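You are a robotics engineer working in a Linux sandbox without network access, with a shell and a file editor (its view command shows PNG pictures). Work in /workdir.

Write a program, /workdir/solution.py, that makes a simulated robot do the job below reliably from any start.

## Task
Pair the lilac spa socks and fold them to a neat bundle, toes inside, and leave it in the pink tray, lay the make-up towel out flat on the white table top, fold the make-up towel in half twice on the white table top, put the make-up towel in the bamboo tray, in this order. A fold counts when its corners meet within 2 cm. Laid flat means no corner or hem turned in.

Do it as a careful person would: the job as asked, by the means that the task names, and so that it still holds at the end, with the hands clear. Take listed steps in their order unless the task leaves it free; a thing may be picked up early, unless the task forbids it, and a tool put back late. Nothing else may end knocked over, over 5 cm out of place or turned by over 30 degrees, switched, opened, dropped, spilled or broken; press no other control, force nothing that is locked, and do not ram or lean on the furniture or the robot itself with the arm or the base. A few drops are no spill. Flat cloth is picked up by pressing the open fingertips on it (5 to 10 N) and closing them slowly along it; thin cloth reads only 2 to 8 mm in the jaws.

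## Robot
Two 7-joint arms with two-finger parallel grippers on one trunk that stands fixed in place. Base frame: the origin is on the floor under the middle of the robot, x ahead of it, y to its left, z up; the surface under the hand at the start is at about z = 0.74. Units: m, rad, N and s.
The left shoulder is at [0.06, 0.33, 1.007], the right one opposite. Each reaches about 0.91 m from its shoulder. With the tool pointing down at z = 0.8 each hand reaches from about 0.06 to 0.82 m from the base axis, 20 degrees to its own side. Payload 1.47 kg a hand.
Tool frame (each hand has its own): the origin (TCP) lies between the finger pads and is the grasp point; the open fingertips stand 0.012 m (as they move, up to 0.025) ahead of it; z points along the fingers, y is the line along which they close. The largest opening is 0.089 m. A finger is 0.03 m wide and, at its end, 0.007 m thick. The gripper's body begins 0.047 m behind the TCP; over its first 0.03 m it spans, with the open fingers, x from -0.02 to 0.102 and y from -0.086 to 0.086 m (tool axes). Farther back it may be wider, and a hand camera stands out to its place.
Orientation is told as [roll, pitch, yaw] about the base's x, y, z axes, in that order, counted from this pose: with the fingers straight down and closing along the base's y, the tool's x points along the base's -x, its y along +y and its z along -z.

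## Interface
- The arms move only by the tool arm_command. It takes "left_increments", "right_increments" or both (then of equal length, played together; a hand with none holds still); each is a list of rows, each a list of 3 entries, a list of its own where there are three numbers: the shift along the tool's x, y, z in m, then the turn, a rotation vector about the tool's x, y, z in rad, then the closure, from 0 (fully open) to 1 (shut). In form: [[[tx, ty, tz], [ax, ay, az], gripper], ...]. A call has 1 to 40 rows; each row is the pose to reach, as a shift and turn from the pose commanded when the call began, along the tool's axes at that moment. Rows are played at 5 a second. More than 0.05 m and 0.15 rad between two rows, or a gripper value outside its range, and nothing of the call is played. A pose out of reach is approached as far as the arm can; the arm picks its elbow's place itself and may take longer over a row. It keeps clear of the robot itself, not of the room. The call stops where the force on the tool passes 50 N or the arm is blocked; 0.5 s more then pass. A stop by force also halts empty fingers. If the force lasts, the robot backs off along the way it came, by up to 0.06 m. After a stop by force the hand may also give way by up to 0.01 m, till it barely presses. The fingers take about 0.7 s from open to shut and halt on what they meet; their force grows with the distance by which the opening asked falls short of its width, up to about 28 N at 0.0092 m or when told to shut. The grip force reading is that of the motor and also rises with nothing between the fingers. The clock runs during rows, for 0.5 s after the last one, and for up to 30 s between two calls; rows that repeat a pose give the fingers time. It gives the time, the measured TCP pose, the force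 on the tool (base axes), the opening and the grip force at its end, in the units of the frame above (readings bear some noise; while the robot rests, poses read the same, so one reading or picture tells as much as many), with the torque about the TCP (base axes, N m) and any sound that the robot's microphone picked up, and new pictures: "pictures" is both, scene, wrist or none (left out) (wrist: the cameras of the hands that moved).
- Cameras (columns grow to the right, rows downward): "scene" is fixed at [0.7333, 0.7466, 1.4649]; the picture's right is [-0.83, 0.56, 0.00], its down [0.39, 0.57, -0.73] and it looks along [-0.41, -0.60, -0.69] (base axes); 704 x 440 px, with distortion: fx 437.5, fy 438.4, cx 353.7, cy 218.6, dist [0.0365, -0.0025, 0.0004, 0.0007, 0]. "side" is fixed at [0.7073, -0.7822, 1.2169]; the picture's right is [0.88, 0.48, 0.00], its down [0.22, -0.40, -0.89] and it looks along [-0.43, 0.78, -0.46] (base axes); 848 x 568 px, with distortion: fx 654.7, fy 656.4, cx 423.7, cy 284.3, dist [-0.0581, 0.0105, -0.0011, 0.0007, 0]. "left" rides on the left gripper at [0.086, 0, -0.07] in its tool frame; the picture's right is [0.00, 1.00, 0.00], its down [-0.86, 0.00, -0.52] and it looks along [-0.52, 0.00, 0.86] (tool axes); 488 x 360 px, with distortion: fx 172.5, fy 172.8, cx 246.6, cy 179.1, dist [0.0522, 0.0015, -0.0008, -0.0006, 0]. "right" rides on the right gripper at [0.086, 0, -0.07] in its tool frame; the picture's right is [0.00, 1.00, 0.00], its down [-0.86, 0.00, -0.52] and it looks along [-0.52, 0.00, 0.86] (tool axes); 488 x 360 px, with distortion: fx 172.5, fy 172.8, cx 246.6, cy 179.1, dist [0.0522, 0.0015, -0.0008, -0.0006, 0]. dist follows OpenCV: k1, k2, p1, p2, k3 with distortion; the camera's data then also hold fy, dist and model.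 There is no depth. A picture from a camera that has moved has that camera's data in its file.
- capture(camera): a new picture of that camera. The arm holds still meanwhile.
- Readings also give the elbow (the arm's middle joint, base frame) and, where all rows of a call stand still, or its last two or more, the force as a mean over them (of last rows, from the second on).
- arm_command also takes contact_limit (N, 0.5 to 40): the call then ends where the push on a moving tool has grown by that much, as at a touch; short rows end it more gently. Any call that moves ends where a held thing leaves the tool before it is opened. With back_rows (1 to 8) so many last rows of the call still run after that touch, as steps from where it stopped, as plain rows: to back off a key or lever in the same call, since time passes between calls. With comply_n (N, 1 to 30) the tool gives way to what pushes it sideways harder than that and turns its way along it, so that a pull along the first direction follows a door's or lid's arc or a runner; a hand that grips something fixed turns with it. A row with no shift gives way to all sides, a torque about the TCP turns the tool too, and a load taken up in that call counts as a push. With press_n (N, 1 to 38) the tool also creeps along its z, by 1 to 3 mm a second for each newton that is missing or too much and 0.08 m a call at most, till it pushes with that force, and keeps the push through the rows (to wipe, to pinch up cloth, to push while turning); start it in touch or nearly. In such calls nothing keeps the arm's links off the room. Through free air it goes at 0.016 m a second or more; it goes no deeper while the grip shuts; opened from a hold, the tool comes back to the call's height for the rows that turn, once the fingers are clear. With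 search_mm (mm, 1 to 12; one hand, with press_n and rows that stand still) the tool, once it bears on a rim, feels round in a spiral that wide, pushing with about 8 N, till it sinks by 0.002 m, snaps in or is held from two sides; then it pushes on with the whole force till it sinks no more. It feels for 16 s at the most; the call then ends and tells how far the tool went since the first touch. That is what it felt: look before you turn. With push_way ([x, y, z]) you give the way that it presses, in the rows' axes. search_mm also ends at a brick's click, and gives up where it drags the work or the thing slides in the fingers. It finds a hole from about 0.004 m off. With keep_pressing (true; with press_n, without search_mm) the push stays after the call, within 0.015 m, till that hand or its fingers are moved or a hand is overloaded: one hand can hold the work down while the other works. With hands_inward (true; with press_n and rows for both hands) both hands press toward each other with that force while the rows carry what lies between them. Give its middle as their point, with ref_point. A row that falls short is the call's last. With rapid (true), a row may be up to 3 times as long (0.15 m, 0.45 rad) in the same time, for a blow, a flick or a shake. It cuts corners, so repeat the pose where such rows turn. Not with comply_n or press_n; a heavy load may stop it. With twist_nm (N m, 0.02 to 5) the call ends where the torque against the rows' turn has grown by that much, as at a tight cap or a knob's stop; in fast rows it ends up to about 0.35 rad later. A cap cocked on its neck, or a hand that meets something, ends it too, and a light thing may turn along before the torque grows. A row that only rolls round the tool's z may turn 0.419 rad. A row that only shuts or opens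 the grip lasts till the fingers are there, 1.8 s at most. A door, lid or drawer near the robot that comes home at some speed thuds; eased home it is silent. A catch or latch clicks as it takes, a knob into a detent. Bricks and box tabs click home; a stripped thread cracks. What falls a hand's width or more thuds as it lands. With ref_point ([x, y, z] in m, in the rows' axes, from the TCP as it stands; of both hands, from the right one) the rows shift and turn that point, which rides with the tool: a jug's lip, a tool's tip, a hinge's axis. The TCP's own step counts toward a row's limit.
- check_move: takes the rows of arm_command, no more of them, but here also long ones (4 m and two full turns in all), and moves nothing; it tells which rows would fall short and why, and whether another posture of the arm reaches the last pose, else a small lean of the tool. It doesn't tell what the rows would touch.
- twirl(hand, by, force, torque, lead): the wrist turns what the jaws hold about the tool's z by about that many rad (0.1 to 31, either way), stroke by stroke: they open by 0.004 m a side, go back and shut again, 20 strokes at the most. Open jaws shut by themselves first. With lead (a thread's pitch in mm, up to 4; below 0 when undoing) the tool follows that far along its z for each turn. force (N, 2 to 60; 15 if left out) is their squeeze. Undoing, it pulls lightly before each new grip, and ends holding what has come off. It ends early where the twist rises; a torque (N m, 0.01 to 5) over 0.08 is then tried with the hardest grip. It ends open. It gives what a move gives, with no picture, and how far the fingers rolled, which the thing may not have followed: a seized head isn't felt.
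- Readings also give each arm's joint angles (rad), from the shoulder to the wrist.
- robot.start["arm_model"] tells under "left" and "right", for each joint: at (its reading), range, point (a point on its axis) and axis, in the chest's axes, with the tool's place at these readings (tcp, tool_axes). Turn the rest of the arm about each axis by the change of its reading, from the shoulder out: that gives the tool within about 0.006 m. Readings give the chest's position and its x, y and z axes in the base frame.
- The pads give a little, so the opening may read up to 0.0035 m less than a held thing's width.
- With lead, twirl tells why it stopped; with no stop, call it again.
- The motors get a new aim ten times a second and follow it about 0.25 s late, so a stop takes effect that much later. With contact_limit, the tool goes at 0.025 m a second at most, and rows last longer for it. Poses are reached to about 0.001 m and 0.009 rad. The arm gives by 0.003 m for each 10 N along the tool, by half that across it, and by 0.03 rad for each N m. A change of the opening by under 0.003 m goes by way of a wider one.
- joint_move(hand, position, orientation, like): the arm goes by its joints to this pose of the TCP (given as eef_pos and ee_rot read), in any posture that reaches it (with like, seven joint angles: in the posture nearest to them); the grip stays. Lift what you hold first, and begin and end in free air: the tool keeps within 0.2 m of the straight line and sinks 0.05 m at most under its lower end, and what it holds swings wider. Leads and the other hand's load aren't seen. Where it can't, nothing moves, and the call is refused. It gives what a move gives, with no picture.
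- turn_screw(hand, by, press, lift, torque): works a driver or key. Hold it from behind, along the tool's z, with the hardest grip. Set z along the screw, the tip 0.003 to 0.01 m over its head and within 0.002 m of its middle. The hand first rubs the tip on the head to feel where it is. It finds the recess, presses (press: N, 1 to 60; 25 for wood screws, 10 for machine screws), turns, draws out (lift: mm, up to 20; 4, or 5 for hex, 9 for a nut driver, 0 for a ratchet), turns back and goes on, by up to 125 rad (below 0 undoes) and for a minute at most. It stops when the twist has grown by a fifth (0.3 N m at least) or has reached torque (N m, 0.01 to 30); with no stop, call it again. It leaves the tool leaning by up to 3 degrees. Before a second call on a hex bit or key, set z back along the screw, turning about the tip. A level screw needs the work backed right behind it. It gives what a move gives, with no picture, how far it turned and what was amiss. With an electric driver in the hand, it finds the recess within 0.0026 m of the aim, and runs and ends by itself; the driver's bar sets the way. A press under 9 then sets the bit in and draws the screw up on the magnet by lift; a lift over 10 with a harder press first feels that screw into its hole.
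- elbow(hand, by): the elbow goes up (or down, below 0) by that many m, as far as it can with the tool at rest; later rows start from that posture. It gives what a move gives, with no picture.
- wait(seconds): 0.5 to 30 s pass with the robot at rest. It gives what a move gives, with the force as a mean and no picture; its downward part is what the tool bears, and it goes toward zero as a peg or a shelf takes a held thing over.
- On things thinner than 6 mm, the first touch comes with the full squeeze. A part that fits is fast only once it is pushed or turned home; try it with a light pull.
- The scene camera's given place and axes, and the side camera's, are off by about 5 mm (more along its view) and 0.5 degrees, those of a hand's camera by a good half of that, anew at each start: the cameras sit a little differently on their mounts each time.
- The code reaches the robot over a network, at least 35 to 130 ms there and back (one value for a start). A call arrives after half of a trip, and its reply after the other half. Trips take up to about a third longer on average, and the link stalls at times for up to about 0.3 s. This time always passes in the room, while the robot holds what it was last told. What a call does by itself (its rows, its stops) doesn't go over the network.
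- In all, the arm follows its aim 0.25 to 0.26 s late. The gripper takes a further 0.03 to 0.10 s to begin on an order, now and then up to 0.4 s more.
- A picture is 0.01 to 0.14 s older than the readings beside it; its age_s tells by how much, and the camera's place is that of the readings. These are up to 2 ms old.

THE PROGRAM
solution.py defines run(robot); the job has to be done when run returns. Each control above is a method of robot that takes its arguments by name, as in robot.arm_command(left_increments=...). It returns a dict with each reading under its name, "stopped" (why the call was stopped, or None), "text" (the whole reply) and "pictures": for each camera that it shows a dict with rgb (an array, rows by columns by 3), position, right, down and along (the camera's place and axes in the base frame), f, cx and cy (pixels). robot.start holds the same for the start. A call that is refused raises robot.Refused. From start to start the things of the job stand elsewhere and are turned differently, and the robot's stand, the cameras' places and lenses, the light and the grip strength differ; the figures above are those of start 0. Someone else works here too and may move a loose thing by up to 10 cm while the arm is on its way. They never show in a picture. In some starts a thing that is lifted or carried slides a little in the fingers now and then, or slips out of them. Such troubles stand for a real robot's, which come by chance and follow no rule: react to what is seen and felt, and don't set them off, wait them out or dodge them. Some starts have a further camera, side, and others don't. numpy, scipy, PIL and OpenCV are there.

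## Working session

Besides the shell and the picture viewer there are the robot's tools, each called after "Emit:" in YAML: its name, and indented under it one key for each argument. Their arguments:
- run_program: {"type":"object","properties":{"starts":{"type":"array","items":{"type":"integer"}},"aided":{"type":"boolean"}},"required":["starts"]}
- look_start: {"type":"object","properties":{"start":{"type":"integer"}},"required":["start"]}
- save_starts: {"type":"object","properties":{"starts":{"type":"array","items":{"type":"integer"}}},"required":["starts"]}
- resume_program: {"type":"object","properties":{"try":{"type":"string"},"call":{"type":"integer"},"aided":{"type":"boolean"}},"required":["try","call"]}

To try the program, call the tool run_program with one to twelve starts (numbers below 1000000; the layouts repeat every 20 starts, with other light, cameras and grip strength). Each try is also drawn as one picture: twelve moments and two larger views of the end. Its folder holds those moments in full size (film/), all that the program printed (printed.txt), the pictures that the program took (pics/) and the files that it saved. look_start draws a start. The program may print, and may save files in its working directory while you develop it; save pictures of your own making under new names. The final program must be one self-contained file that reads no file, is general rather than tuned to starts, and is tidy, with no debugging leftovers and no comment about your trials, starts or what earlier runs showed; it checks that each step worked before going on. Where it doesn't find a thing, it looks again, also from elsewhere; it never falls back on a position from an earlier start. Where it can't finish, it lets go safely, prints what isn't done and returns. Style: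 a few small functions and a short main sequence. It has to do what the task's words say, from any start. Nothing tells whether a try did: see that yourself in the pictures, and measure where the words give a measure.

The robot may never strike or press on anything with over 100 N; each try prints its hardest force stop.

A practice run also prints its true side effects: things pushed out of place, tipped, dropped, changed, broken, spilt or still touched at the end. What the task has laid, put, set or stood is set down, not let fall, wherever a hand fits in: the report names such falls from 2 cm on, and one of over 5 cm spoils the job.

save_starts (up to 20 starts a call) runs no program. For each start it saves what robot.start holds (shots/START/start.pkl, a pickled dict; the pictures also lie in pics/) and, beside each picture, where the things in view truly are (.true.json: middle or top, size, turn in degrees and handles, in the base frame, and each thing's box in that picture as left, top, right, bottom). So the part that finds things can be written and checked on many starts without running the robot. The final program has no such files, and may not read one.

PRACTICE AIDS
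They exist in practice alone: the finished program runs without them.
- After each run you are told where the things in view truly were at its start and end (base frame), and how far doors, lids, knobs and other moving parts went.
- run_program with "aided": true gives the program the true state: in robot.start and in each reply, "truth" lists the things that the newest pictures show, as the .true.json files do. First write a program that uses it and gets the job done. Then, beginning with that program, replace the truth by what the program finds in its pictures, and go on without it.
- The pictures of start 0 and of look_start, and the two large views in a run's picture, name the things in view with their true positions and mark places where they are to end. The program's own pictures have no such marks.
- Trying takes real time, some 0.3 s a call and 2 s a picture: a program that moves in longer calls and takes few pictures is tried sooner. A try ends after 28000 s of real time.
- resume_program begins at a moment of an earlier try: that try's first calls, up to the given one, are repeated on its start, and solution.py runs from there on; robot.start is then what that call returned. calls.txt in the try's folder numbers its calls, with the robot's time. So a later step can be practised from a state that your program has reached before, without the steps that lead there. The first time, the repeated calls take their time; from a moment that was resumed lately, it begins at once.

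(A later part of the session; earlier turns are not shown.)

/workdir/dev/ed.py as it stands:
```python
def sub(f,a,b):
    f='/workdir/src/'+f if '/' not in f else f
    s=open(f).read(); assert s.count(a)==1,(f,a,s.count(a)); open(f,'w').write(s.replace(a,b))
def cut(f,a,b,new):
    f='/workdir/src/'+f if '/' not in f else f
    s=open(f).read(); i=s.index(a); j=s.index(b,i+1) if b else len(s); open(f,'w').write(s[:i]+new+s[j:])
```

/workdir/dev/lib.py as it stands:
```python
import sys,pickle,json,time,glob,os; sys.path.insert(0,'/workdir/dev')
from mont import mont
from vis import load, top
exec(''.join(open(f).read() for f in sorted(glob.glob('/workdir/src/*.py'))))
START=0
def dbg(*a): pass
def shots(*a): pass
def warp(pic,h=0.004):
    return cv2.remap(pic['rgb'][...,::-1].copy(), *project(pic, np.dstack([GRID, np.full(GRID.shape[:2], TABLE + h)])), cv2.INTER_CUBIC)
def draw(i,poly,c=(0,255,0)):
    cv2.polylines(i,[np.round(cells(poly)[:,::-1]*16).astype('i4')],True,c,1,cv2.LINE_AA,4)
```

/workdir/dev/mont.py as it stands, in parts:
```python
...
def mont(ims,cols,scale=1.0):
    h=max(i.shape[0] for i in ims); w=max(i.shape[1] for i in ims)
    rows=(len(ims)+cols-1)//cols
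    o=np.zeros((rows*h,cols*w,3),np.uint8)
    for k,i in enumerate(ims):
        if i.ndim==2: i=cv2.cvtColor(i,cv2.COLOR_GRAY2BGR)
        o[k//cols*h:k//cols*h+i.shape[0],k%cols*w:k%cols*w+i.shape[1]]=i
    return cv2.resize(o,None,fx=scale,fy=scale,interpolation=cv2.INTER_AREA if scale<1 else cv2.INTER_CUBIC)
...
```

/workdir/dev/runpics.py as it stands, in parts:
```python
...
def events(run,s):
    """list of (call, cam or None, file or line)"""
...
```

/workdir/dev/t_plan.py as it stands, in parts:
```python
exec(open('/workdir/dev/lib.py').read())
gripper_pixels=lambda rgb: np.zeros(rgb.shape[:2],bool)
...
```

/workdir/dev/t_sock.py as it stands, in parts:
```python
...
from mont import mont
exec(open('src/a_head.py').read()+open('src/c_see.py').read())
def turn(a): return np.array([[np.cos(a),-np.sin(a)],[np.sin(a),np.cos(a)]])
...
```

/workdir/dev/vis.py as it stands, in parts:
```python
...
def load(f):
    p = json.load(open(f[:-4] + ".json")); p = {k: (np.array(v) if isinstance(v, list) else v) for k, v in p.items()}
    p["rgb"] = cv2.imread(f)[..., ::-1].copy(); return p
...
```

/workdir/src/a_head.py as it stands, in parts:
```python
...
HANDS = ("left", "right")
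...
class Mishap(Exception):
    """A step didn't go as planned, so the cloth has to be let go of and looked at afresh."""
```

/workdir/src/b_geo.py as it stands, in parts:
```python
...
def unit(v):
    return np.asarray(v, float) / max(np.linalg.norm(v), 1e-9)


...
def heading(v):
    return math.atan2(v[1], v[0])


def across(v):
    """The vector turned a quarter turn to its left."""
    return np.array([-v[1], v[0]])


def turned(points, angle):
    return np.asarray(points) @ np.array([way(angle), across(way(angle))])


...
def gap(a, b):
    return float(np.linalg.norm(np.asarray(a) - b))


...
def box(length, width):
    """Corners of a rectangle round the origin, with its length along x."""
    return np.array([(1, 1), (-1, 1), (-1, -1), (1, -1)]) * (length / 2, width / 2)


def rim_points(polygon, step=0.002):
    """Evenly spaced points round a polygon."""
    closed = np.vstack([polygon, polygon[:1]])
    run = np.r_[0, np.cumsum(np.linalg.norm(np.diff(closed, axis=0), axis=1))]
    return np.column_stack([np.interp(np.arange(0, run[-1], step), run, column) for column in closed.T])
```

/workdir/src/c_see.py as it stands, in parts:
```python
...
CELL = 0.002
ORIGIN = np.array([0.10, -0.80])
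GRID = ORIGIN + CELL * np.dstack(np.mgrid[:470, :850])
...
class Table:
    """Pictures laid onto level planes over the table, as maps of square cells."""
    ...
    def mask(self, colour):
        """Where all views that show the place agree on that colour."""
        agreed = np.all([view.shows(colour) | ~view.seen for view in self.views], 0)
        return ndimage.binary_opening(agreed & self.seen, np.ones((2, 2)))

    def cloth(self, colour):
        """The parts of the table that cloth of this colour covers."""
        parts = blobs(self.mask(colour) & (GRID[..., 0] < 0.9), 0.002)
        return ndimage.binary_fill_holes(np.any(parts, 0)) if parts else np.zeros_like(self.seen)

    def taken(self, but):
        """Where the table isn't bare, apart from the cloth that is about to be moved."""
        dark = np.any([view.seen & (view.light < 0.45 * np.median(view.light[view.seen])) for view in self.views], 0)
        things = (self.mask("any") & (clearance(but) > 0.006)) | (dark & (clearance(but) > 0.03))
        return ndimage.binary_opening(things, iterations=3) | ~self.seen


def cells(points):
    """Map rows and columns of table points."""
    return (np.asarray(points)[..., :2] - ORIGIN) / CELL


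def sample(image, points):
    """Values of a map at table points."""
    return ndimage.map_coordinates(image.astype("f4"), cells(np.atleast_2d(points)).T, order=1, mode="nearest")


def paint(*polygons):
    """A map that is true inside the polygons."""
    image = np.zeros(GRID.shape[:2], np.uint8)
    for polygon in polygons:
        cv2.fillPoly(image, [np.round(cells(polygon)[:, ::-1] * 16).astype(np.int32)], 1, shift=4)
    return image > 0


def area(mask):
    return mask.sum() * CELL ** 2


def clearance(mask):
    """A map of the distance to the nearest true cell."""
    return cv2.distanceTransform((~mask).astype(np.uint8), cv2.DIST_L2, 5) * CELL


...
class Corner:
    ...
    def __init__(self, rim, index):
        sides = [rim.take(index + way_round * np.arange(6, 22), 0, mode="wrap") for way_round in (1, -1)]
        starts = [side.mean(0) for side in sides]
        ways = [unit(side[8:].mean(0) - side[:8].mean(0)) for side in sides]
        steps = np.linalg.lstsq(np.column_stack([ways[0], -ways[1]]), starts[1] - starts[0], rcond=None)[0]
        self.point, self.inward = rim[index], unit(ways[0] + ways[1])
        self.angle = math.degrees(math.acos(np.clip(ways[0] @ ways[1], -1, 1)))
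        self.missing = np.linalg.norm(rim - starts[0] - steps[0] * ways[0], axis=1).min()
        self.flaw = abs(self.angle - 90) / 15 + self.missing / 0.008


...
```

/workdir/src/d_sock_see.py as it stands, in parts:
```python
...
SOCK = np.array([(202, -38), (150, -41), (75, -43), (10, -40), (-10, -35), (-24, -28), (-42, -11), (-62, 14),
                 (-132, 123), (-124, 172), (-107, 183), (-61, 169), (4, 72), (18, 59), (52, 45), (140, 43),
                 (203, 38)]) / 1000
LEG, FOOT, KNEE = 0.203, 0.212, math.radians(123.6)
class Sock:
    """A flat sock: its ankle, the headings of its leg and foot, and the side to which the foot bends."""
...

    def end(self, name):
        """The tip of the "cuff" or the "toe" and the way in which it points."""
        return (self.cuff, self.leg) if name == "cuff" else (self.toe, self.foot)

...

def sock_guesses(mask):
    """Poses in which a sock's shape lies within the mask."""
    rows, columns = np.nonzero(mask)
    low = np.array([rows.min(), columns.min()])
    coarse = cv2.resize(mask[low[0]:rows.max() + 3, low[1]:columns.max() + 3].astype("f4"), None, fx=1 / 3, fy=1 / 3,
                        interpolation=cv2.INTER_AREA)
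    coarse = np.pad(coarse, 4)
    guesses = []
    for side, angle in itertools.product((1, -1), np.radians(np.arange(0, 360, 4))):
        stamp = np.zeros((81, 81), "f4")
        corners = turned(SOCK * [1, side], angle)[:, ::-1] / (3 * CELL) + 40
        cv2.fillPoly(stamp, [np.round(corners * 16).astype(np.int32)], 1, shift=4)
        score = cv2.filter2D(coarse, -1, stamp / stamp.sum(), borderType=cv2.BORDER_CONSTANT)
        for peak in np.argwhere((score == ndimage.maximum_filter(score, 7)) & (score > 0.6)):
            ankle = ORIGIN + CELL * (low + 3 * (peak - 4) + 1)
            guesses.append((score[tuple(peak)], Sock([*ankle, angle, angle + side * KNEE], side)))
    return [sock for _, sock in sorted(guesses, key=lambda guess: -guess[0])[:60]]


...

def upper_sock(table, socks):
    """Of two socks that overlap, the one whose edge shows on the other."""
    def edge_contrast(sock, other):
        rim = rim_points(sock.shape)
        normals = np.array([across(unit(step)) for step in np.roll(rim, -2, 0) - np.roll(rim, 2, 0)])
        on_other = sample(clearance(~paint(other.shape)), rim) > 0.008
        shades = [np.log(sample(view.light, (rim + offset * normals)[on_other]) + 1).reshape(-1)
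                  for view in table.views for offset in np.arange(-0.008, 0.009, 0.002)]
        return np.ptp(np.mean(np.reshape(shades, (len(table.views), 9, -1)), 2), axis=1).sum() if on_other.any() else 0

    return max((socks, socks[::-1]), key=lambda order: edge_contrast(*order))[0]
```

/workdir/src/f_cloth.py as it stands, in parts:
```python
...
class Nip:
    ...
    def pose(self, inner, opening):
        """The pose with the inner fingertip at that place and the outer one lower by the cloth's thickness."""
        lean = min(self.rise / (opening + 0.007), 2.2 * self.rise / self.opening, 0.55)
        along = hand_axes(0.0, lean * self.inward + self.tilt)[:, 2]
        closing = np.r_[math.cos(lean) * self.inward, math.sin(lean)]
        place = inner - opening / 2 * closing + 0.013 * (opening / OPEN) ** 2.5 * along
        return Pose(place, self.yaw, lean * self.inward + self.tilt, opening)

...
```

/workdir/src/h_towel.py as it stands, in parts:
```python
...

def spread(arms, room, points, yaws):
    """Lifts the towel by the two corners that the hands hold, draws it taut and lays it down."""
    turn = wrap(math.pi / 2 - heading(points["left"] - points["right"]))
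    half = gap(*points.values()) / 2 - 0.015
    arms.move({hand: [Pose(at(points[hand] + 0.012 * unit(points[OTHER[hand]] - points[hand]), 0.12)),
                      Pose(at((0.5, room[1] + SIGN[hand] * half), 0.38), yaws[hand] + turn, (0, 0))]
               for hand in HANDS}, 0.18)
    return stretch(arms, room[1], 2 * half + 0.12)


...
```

View /workdir/dev/a.png

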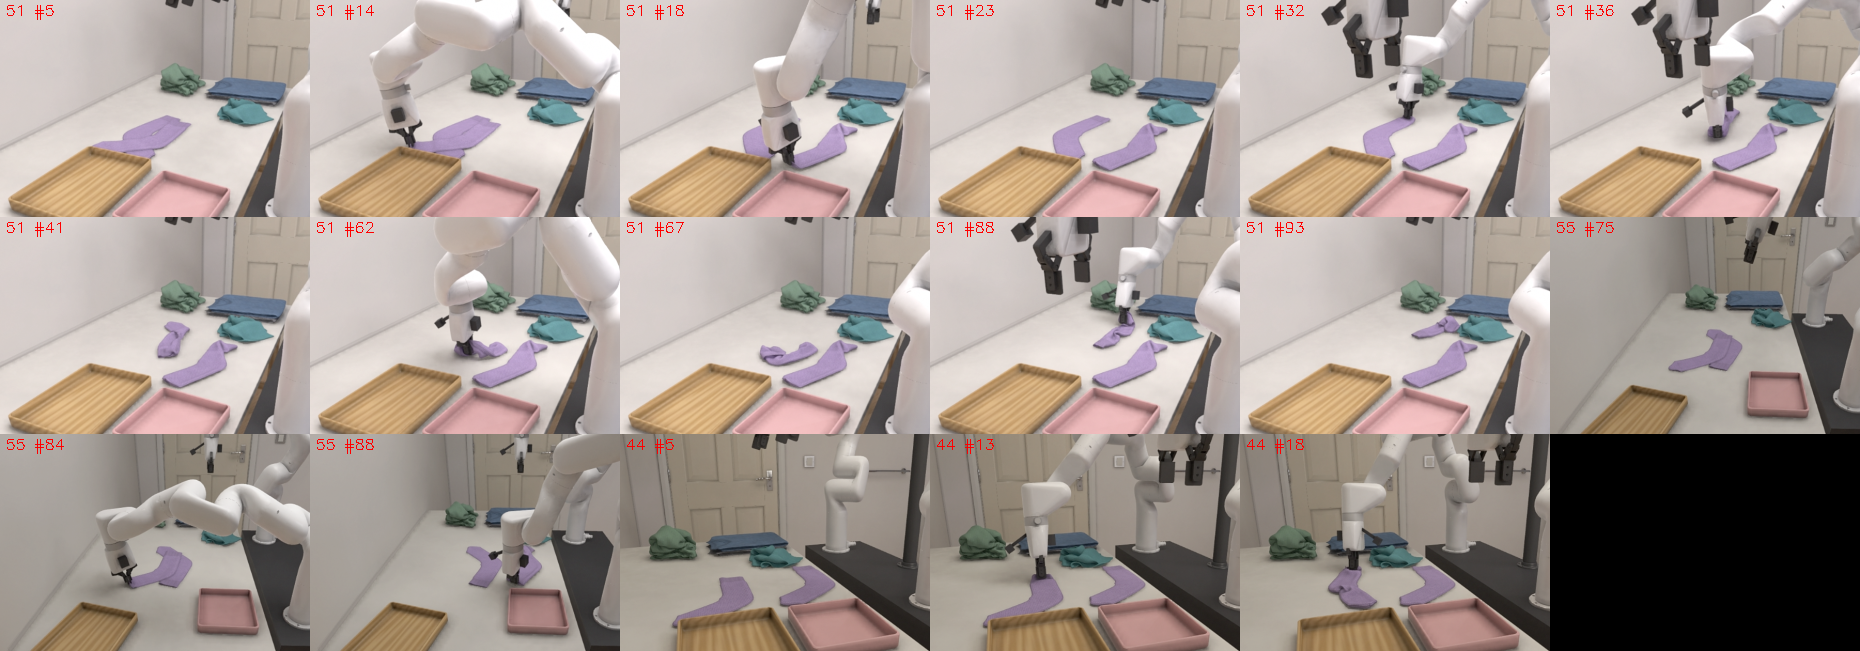

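```bash
cd /workdir; cp -r src old/src3; cat dev/runpics.py dev/vis.py dev/t_plan.py | head -90; cat > /tmp/e.py <<'E'
exec(open('/workdir/dev/ed.py').read())
cut('d_sock_see.py','def sock_guesses','def upper_sock','''def sock_guesses(mask, cuffward):
    """Poses in which most of a sock's shape lies within the mask, and its cuff doesn't point against cuffward."""
    rows, columns = np.nonzero(mask)
    low = np.array([rows.min(), columns.min()])
    coarse = cv2.resize(mask[low[0]:rows.max() + 3, low[1]:columns.max() + 3].astype("f4"), None, fx=1 / 3, fy=1 / 3,
                        interpolation=cv2.INTER_AREA)
    coarse = np.pad(coarse, 4)
    guesses = []
    for side, angle in itertools.product((1, -1), np.radians(np.arange(0, 360, 4))):
        stamp = np.zeros((81, 81), "f4")
        corners = turned(SOCK * [1, side], angle)[:, ::-1] / (3 * CELL) + 40
        cv2.fillPoly(stamp, [np.round(corners * 16).astype(np.int32)], 1, shift=4)
        score = cv2.filter2D(coarse, -1, stamp / stamp.sum(), borderType=cv2.BORDER_CONSTANT)
        for peak in np.argwhere((score == ndimage.maximum_filter(score, 7)) & (score > 0.4)):
            ankle = ORIGIN + CELL * (low + 3 * (peak - 4) + 1)
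            guesses.append((score[tuple(peak)], Sock([*ankle, angle, angle + side * KNEE], side)))
    return [sock for _, sock in sorted(guesses, key=lambda guess: -guess[0]) if sock.chord @ cuffward > -0.4][:200]


def refined(socks, edge):
    """The socks shifted and bent to follow the points of an outline, and what is left of the misfit."""
    first, scale = np.concatenate([sock.pose for sock in socks]), np.tile([0.01, 0.01, 0.07, 0.07], len(socks))

    def socks_at(step):
        return [Sock(pose, sock.side) for pose, sock in zip((first + scale * (step - 10)).reshape(-1, 4), socks)]

    def misfit(step):
        rims = np.vstack([rim_points(sock.shape, 0.001) for sock in socks_at(step)])
        return spatial.cKDTree(rims).query(edge)[0]

    fit = optimize.least_squares(misfit, np.full(len(first), 10.0), bounds=(4, 16), loss="cauchy", f_scale=0.003,
                                 diff_step=0.01, max_nfev=25)
    return fit.cost, socks_at(fit.x)


def fit_socks(mask, seen, count, cuffward):
    """The one or two socks that best explain the mask, and how well they do (0 to 1)."""
    guesses = sock_guesses(mask, cuffward)
    if len(guesses) < count:
        return [], 0.0
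    thin = np.s_[::3, ::3]
    shapes = [np.packbits((paint(sock.shape) & seen)[thin]) for sock in guesses]
    target = np.packbits(mask[thin])
    best = min(itertools.combinations(range(len(guesses)), count),
               key=lambda pick: np.bitwise_count((shapes[pick[0]] | shapes[pick[-1]]) ^ target).sum())
    edge = GRID[mask & ~ndimage.binary_erosion(mask | ~seen)]
    readings = [[sock for sock in (guesses[i], guesses[i].end_for_end()) if sock.chord @ cuffward > -0.4] for i in best]
    fits = [refined(socks, edge) for socks in itertools.product(*readings)]
    dbg("COSTS", [round(1000 * fit[0], 2) for fit in fits])
    socks = min(fits, key=lambda fit: fit[0])[1]
    union = paint(*(sock.shape for sock in socks)) & seen
    return socks, (union & mask).sum() / (union | mask).sum()


''')
sub('d_sock_see.py','''    def end(self, name):''','''    def end_for_end(self):
        """The sock in the same place with its cuff and toe exchanged."""
        return Sock(self.pose[[0, 1, 3, 2]], -self.side)

    def end(self, name):''')
E
python /tmp/e.py; cat > dev/t_fit.py <<'E'
exec(open('/workdir/dev/lib.py').read())
from runpics import events
ims=[]
for a in sys.argv[1:]:
    run,s,k,cw=a.split(':'); last={}; looks=[]
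    for n,c,l in events(run,s):
        if c: last[c]=l
        elif l.startswith('LOOK'): looks.append(dict(last))
    pics=[load(looks[int(k)][h]) for h in HANDS]; t=Table(pics); m=t.cloth('sock')
    out=[]; dbg=lambda *a: out.append(a[1])
    t0=time.time(); socks,fit=fit_socks(m,t.seen,2,Y*float(cw))
    print(a,round(fit,3),[(round(math.degrees(heading(x.chord))),x.side,round(float(sample(m,GRID[paint(x.shape)]).mean()),2)) for x in socks],'left',round(area(m&~paint(*(x.shape for x in socks))),4),out,round(time.time()-t0,1))
    i=warp(pics[1])
    for x in socks: draw(i,x.shape); draw(i,x.cuff+box(.02,.02),(0,0,255))
    i=i[30:360,220:580].copy(); cv2.putText(i,a,(5,15),0,.5,(255,0,0),1); ims.append(cv2.resize(i,None,fx=.8,fy=.8))
cv2.imwrite('/workdir/dev/a.png',mont(ims,6))
E
python dev/t_fit.py 011:81:0:0 011:75:0:0 011:91:0:0 011:70:0:0 011:79:0:0 011:60:0:0 011:86:0:0 011:81:1:0 010:51:1:0 010:51:1:-1 010:55:6:0 010:55:6:1 010:44:1:0 010:48:1:0 010:50:1:0 010:51:2:-1 011:75:2:0 010:51:3:-1
```

```text
import glob,re,os
def events(run,s):
    """list of (call, cam or None, file or line)"""
    d=f'/workdir/runs/{run}_start{s}/'; fs=[f for f in sorted(glob.glob(d+'pics/*.png')) if not os.path.basename(f).startswith('000')]; out=[]; n=0
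    for l in open(d+'log.txt'):
        m=re.match(r'  #(\d+) (\w+)? ?(\w+)?',l)
        if m:
            n=int(m.group(1))
            if m.group(2)=='capture' and fs: out.append((n,m.group(3),fs.pop(0)))
        else: out.append((n,None,l))
    return out
import numpy as np, cv2, json, pickle, os
def project(p, P):
    v = P - np.asarray(p["position"])
    d = v @ np.asarray(p["along"])
    dd = np.maximum(d, 1e-3)
    x, y = v @ np.asarray(p["right"]) / dd, v @ np.asarray(p["down"]) / dd
    k1, k2, p1, p2, k3 = p["dist"]
    r2 = x * x + y * y
    g = 1 + r2 * (k1 + r2 * (k2 + r2 * k3))
    u = p["f"] * (x * g + 2 * p1 * x * y + p2 * (r2 + 2 * x * x)) + p["cx"]
    w = p["fy"] * (y * g + p1 * (r2 + 2 * y * y) + 2 * p2 * x * y) + p["cy"]
    bad = (d < 0.01) | (r2 > 3.5)
    return np.where(bad, -9, u), np.where(bad, -9, w)
def top(p, z=0.745, x=(0.15, 0.95), y=(-0.6, 0.6), res=0.002):
    # rows: +x down, cols: +y right
    X, Y = np.meshgrid(np.arange(x[0], x[1], res), np.arange(y[0], y[1], res), indexing="ij")
    u, v = project(p, np.dstack([X, Y, np.full_like(X, z)]))
    return cv2.remap(p["rgb"][..., ::-1], u.astype("f4"), v.astype("f4"), cv2.INTER_CUBIC)
def load(f):
    p = json.load(open(f[:-4] + ".json")); p = {k: (np.array(v) if isinstance(v, list) else v) for k, v in p.items()}
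    p["rgb"] = cv2.imread(f)[..., ::-1].copy(); return p
def grid(i, x, y, res, step=0.1):
    for a in np.arange(np.ceil(x[0]/step)*step, x[1], step):
        r=int(round((a-x[0])/res)); cv2.line(i,(0,r),(6,r),(0,0,255)); cv2.putText(i,f"{a:.2f}",(7,r+4),0,0.35,(0,0,255))
        for b in np.arange(np.ceil(y[0]/step)*step, y[1], step):
            c=int(round((b-y[0])/res)); cv2.circle(i,(c,r),1,(0,0,255),-1)
    for b in np.arange(np.ceil(y[0]/step)*step, y[1], step):
        c=int(round((b-y[0])/res)); cv2.putText(i,f"{b:.1f}",(c-10,i.shape[0]-4),0,0.35,(0,0,255))
    return i
exec(open('/workdir/dev/lib.py').read())
gripper_pixels=lambda rgb: np.zeros(rgb.shape[:2],bool)
ims=[]
for s in range(20):
    d=pickle.load(open(f'shots/{s}/start.pkl','rb')); pic=d['pictures']['scene']
    T=Table([pic]); m=T.cloth('sock'); socks,q=fit_socks(m,T.seen,2); i=warp(pic)
    tk=(T.mask('towel')|T.mask('pink')|T.mask('wood')); tk=ndimage.binary_opening(tk,iterations=3)|(GRID[...,0]<0.2)
    T.taken=lambda but: tk
    if s in (11,15): upper_sock=lambda t,k: max(k,key=lambda k:k.side)
    out=[]
    def carry_sock(arms,mask,taken,sock,target,under):
        global socks,done
        done=under>0; out.append((sock.centre.round(2).tolist(),target.centre.round(2).tolist(),round(math.degrees(heading(target.chord)))))
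        draw(i,target.shape,(0,255,0) if done else (0,0,255)); socks=[target if k is sock else k for k in socks]
    for t in range(6):
        bring_together(None,T,m,socks,t<3)
        if done: break
    print(s,out)
    i=i[30:400,200:660].copy(); cv2.putText(i,str(s),(5,25),0,0.8,(0,0,255),2); 
    if len(out)>1: ims.append(i)
cv2.imwrite('dev/a.png',mont(ims,4,0.7))
011:81:0:0 0.972 [(68, 1, 0.99), (112, -1, 0.97)] left 0.0007 [[np.float64(1.41), np.float64(0.62), np.float64(2.27), np.float64(1.49)]] 1.6
011:75:0:0 0.959 [(-120, 1, 0.99), (101, -1, 0.96)] left 0.0003 [[np.float64(0.72), np.float64(1.17), np.float64(1.25), np.float64(1.73)]] 1.4
011:91:0:0 0.965 [(-119, 1, 0.98), (-79, -1, 0.97)] left 0.0003 [[np.float64(0.82), np.float64(1.31), np.float64(1.18), np.float64(1.65)]] 1.9
011:70:0:0 0.937 [(107, -1, 0.95), (-118, 1, 0.92)] left 0.0002 [[np.float64(2.2), np.float64(2.72), np.float64(2.91), np.float64(3.43)]] 2.6
011:79:0:0 0.955 [(72, 1, 0.96), (101, -1, 0.96)] left 0.0001 [[np.float64(1.39), np.float64(2.04), np.float64(2.07), np.float64(2.71)]] 1.5
011:60:0:0 0.937 [(111, -1, 0.94), (71, 1, 0.94)] left 0.0 [[np.float64(2.07), np.float64(2.64), np.float64(2.55), np.float64(3.12)]] 2.1
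011:86:0:0 0.95 [(-112, 1, 0.96), (-74, -1, 0.94)] left 0.0 [[np.float64(1.56), np.float64(2.13), np.float64(2.25), np.float64(2.82)]] 2.3
011:81:1:0 0.933 [(68, 1, 0.98), (1, -1, 0.89)] left 0.0004 [[np.float64(2.02), np.float64(2.27), np.float64(2.92), np.float64(3.21)]] 1.8
010:51:1:0 0.865 [(-79, -1, 0.96), (-100, 1, 0.78)] left 0.0002 [[np.float64(3.2), np.float64(3.14), np.float64(3.93), np.float64(3.85)]] 2.5
010:51:1:-1 0.866 [(-79, -1, 0.96), (-99, 1, 0.78)] left 0.0003 [[np.float64(3.14)]] 1.4
010:55:6:0 0.81 [(102, -1, 0.89), (-98, 1, 0.73)] left 0.0003 [[np.float64(4.92), np.float64(4.87), np.float64(5.29), np.float64(5.24)]] 2.2
010:55:6:1 0.808 [(102, -1, 0.89), (84, -1, 0.73)] left 0.0003 [[np.float64(4.92)]] 1.1
010:44:1:0 0.872 [(-118, 1, 0.93), (-87, -1, 0.82)] left 0.0001 [[np.float64(3.37), np.float64(3.46), np.float64(3.64), np.float64(3.73)]] 2.4
010:48:1:0 0.882 [(-101, 1, 0.95), (80, 1, 0.82)] left 0.0002 [[np.float64(3.51), np.float64(3.49), np.float64(4.17), np.float64(4.15)]] 2.7
010:50:1:0 0.93 [(-118, 1, 0.98), (-75, -1, 0.88)] left 0.0001 [[np.float64(1.9), np.float64(2.19), np.float64(2.75), np.float64(3.02)]] 1.8
010:51:2:-1 0.727 [(-100, 1, 0.77), (-70, 1, 0.7)] left 0.0008 [[np.float64(6.03)]] 1.5
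011:75:2:0 0.406 [(-135, 1, 0.56), (17, -1, 0.52)] left 0.0116 [[np.float64(9.52), np.float64(9.54), np.float64(9.79), np.float64(10.11)]] 3.0
010:51:3:-1 0.61 [(-99, 1, 0.77), (1, 1, 0.6)] left 0.0043 [[np.float64(6.56), np.float64(6.4)]] 1.9
```

View /workdir/dev/a.png

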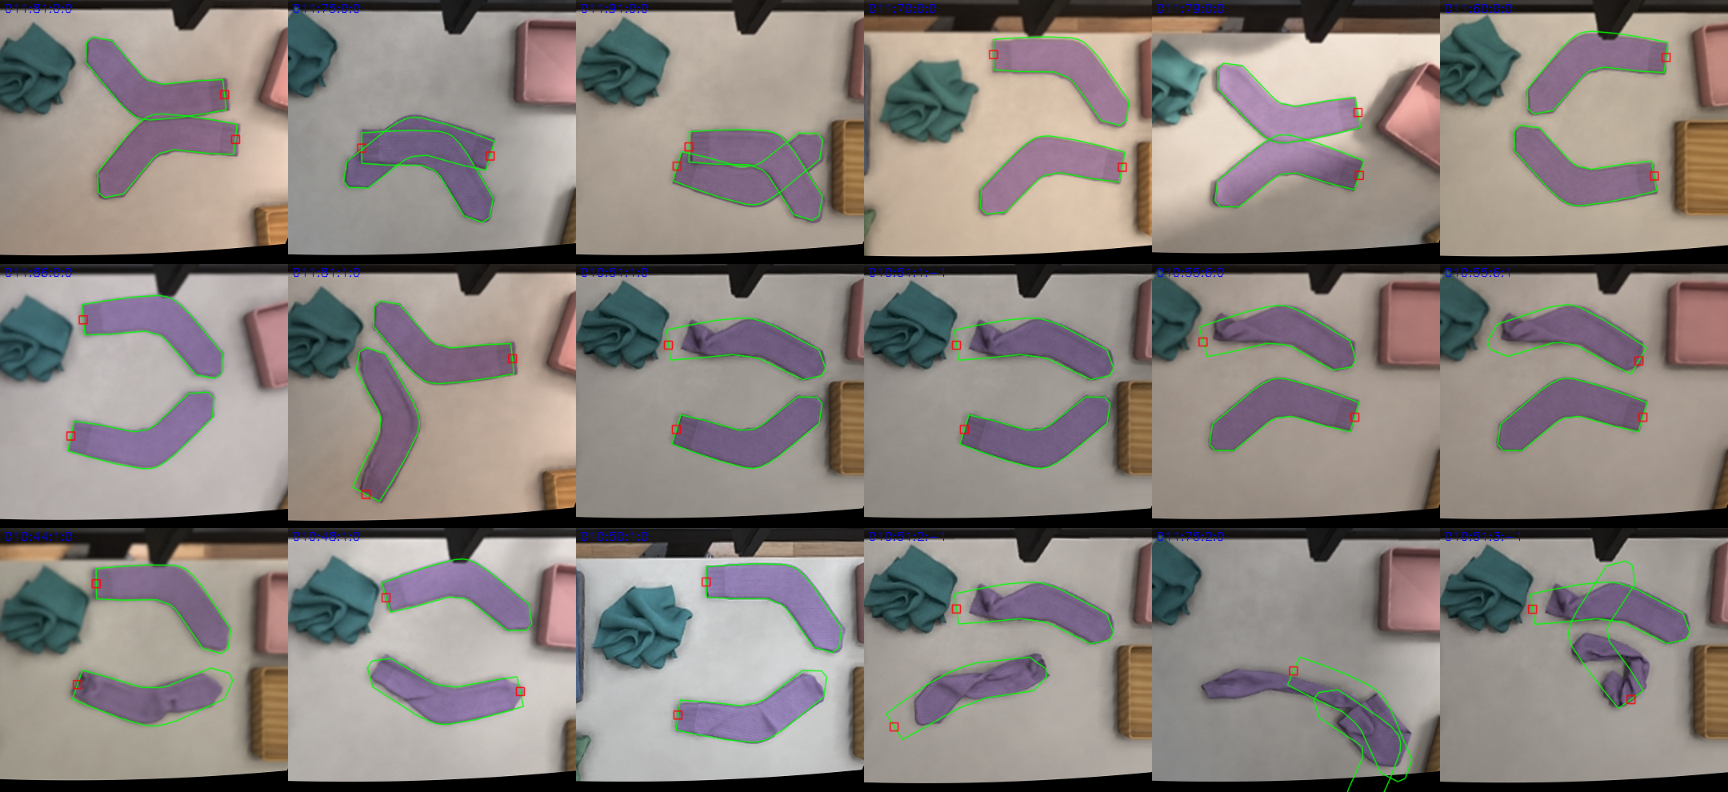

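```bash
cd /workdir; cat > /tmp/e.py <<'E'
exec(open('/workdir/dev/ed.py').read())
sub('c_see.py','''        self.point, self.inward = rim[index], unit(ways[0] + ways[1])
''','''        self.point, self.inward, self.sides = rim[index], unit(ways[0] + ways[1]), list(zip(starts, ways))
''')
sub('c_see.py','''def cells(points):''','''    def line_contrast(self, points, normals):
        """How strongly a thin shadow, as under the edge of an upper layer, follows these points."""
        contrasts = []
        for view in self.views:
            shade = np.log(view.light + 1)
            ridges = np.maximum(cv2.GaussianBlur(shade, (0, 0), 2.5) - shade, 0)
            seen = sample(clearance(~view.seen), points) > 0.02
            across_line = [sample(ridges, points + offset * normals) for offset in np.arange(-0.012, 0.013, 0.002)]
            contrasts += [np.median(np.max(across_line, 0)[seen])] if seen.sum() > 10 else []
        return np.mean(contrasts) if contrasts else 0.0


def cells(points):''')
sub('c_see.py','''| ~self.seen


    def line''','''| ~self.seen

    def line''')
sub('h_towel.py','def spread(arms','''def upper_hem(table, mask):
    """The two ends of the long hem that lies uppermost on a towel folded along its diagonal, and the way into it."""
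    hems, inside = [], clearance(~mask)
    for corner in corners(mask):
        for start, along in corner.sides:
            inward = across(along) * np.sign(across(along) @ corner.inward)
            line = start + np.outer(np.arange(0, 0.46, CELL), along)
            covered = np.cumprod(sample(mask, line + 0.012 * inward) > 0.5) > 0
            if corner.flaw < 4 and covered.any() and gap(corner.point, line[covered][-1]) > 0.32:
                hidden = line[covered & (sample(inside, line) > 0.015)]
                hems.append((table.line_contrast(hidden, inward), corner.point, line[covered][-1], inward))
    dbg("HEMS", [(round(float(h[0]), 3), h[1].round(2).tolist(), round(gap(h[1], h[2]), 3)) for h in hems])
    if not hems:
        raise Mishap("no long hem of the towel shows")
    return max(hems, key=lambda hem: hem[0])[1:]


def spread(arms''')
E
python /tmp/e.py; cat > dev/t_hem.py <<'E'
exec(open('/workdir/dev/lib.py').read())
from runpics import events
ims=[]
for s in (83,77,94,60,62,79,84,86):
    last={}; ev=events('011',str(s))
    for k,(n,c,l) in enumerate(ev):
        if c: last[c]=l
        elif l.startswith('HUMPS'):
            pic=load(last['right']); t=Table([pic]); m=t.cloth('towel'); out=[]; dbg=lambda *a: out.append(a[1])
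            nxt=[e[2] for e in ev[k:] if not e[1] and e[2].startswith('LOOK')][:1]
            i=warp(pic)
            try:
                a,b,inw=upper_hem(t,m); draw(i,np.array([a,b])-0.01*inw)
            except Mishap as e: pass
            print(s,n,out,nxt and nxt[0].split()[3])
            i=i[100:290,200:560].copy(); cv2.putText(i,f'{s} {n}',(5,15),0,.5,(255,0,0),1); ims.append(i)
cv2.imwrite('/workdir/dev/a.png',mont(ims,5))
E
python dev/t_hem.py
```

```text
83 137 [[(0.072, [0.6, -0.17], 0.359), (0.013, [0.6, -0.0], 0.398)]] 0.1095
77 149 [[(0.014, [0.39, -0.32], 0.422), (0.082, [0.57, -0.19], 0.484)]] 0.1133
94 126 [[(0.0, [0.34, -0.29], 0.484), (0.01, [0.56, -0.11], 0.336), (0.191, [0.59, 0.09], 0.4)]] 0.0562
94 203 [[(0.023, [0.6, -0.11], 0.389), (0.011, [0.58, 0.08], 0.382)]] 0.1149
60 123 [[(0.0, [0.37, -0.36], 0.364), (0.013, [0.59, -0.2], 0.407), (0.17, [0.56, 0.03], 0.441)]] 0.075
60 170 [[(0.188, [0.57, 0.02], 0.437)]] 0.0693
60 224 [[(0.16, [0.53, 0.04], 0.418)]] 0.0518
60 267 [[(0.009, [0.59, -0.19], 0.352), (0.162, [0.61, -0.0], 0.398)]] 0.0611
60 321 [[(0.015, [0.36, -0.34], 0.465), (0.008, [0.57, -0.24], 0.43), (0.048, [0.57, 0.06], 0.452)]] 0.0595
62 127 [[(0.008, [0.6, -0.14], 0.374), (0.212, [0.59, 0.05], 0.414)]] 0.0709
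62 180 [[(0.034, [0.35, -0.32], 0.483), (0.008, [0.6, -0.18], 0.416), (0.24, [0.58, 0.05], 0.392), (0.0, [0.39, 0.22], 0.485)]] 0.0736
62 233 [[(0.008, [0.58, -0.14], 0.334), (0.227, [0.58, 0.05], 0.412)]] 0.0625
62 287 [[(0.042, [0.34, -0.3], 0.481), (0.228, [0.38, -0.32], 0.444), (0.008, [0.54, -0.19], 0.372), (0.223, [0.59, 0.07], 0.444)]] 0.0573
62 340 [[(0.01, [0.57, -0.19], 0.426), (0.198, [0.57, 0.09], 0.388)]] []
79 124 [[(0.02, [0.61, -0.19], 0.411), (0.153, [0.57, 0.02], 0.393)]] 0.0651
79 177 [[(0.055, [0.6, -0.2], 0.345)]] 0.1147
79 308 [[]] 0.053
84 127 [[(0.007, [0.62, -0.16], 0.407)]] 0.0723
84 181 [[(0.0, [0.37, -0.33], 0.482), (0.008, [0.61, -0.17], 0.401)]] 0.0719
84 257 [[(0.007, [0.6, -0.16], 0.376), (0.138, [0.61, 0.02], 0.384)]] 0.0696
84 310 [[(0.009, [0.31, -0.28], 0.427), (0.139, [0.6, 0.02], 0.38)]] 0.0647
86 125 [[(0.0, [0.35, -0.3], 0.483), (0.014, [0.6, 0.02], 0.404)]] 0.053
86 179 [[(0.009, [0.56, -0.18], 0.382), (0.117, [0.61, 0.04], 0.45)]] 0.0522
86 231 [[(0.094, [0.56, 0.05], 0.386)]] 0.0541
86 274 [[(0.033, [0.35, -0.32], 0.483), (0.006, [0.58, -0.16], 0.356), (0.099, [0.59, 0.03], 0.382)]] 0.0568
86 327 [[(0.054, [0.58, -0.17], 0.379), (0.01, [0.58, 0.02], 0.401)]] 0.1113
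```

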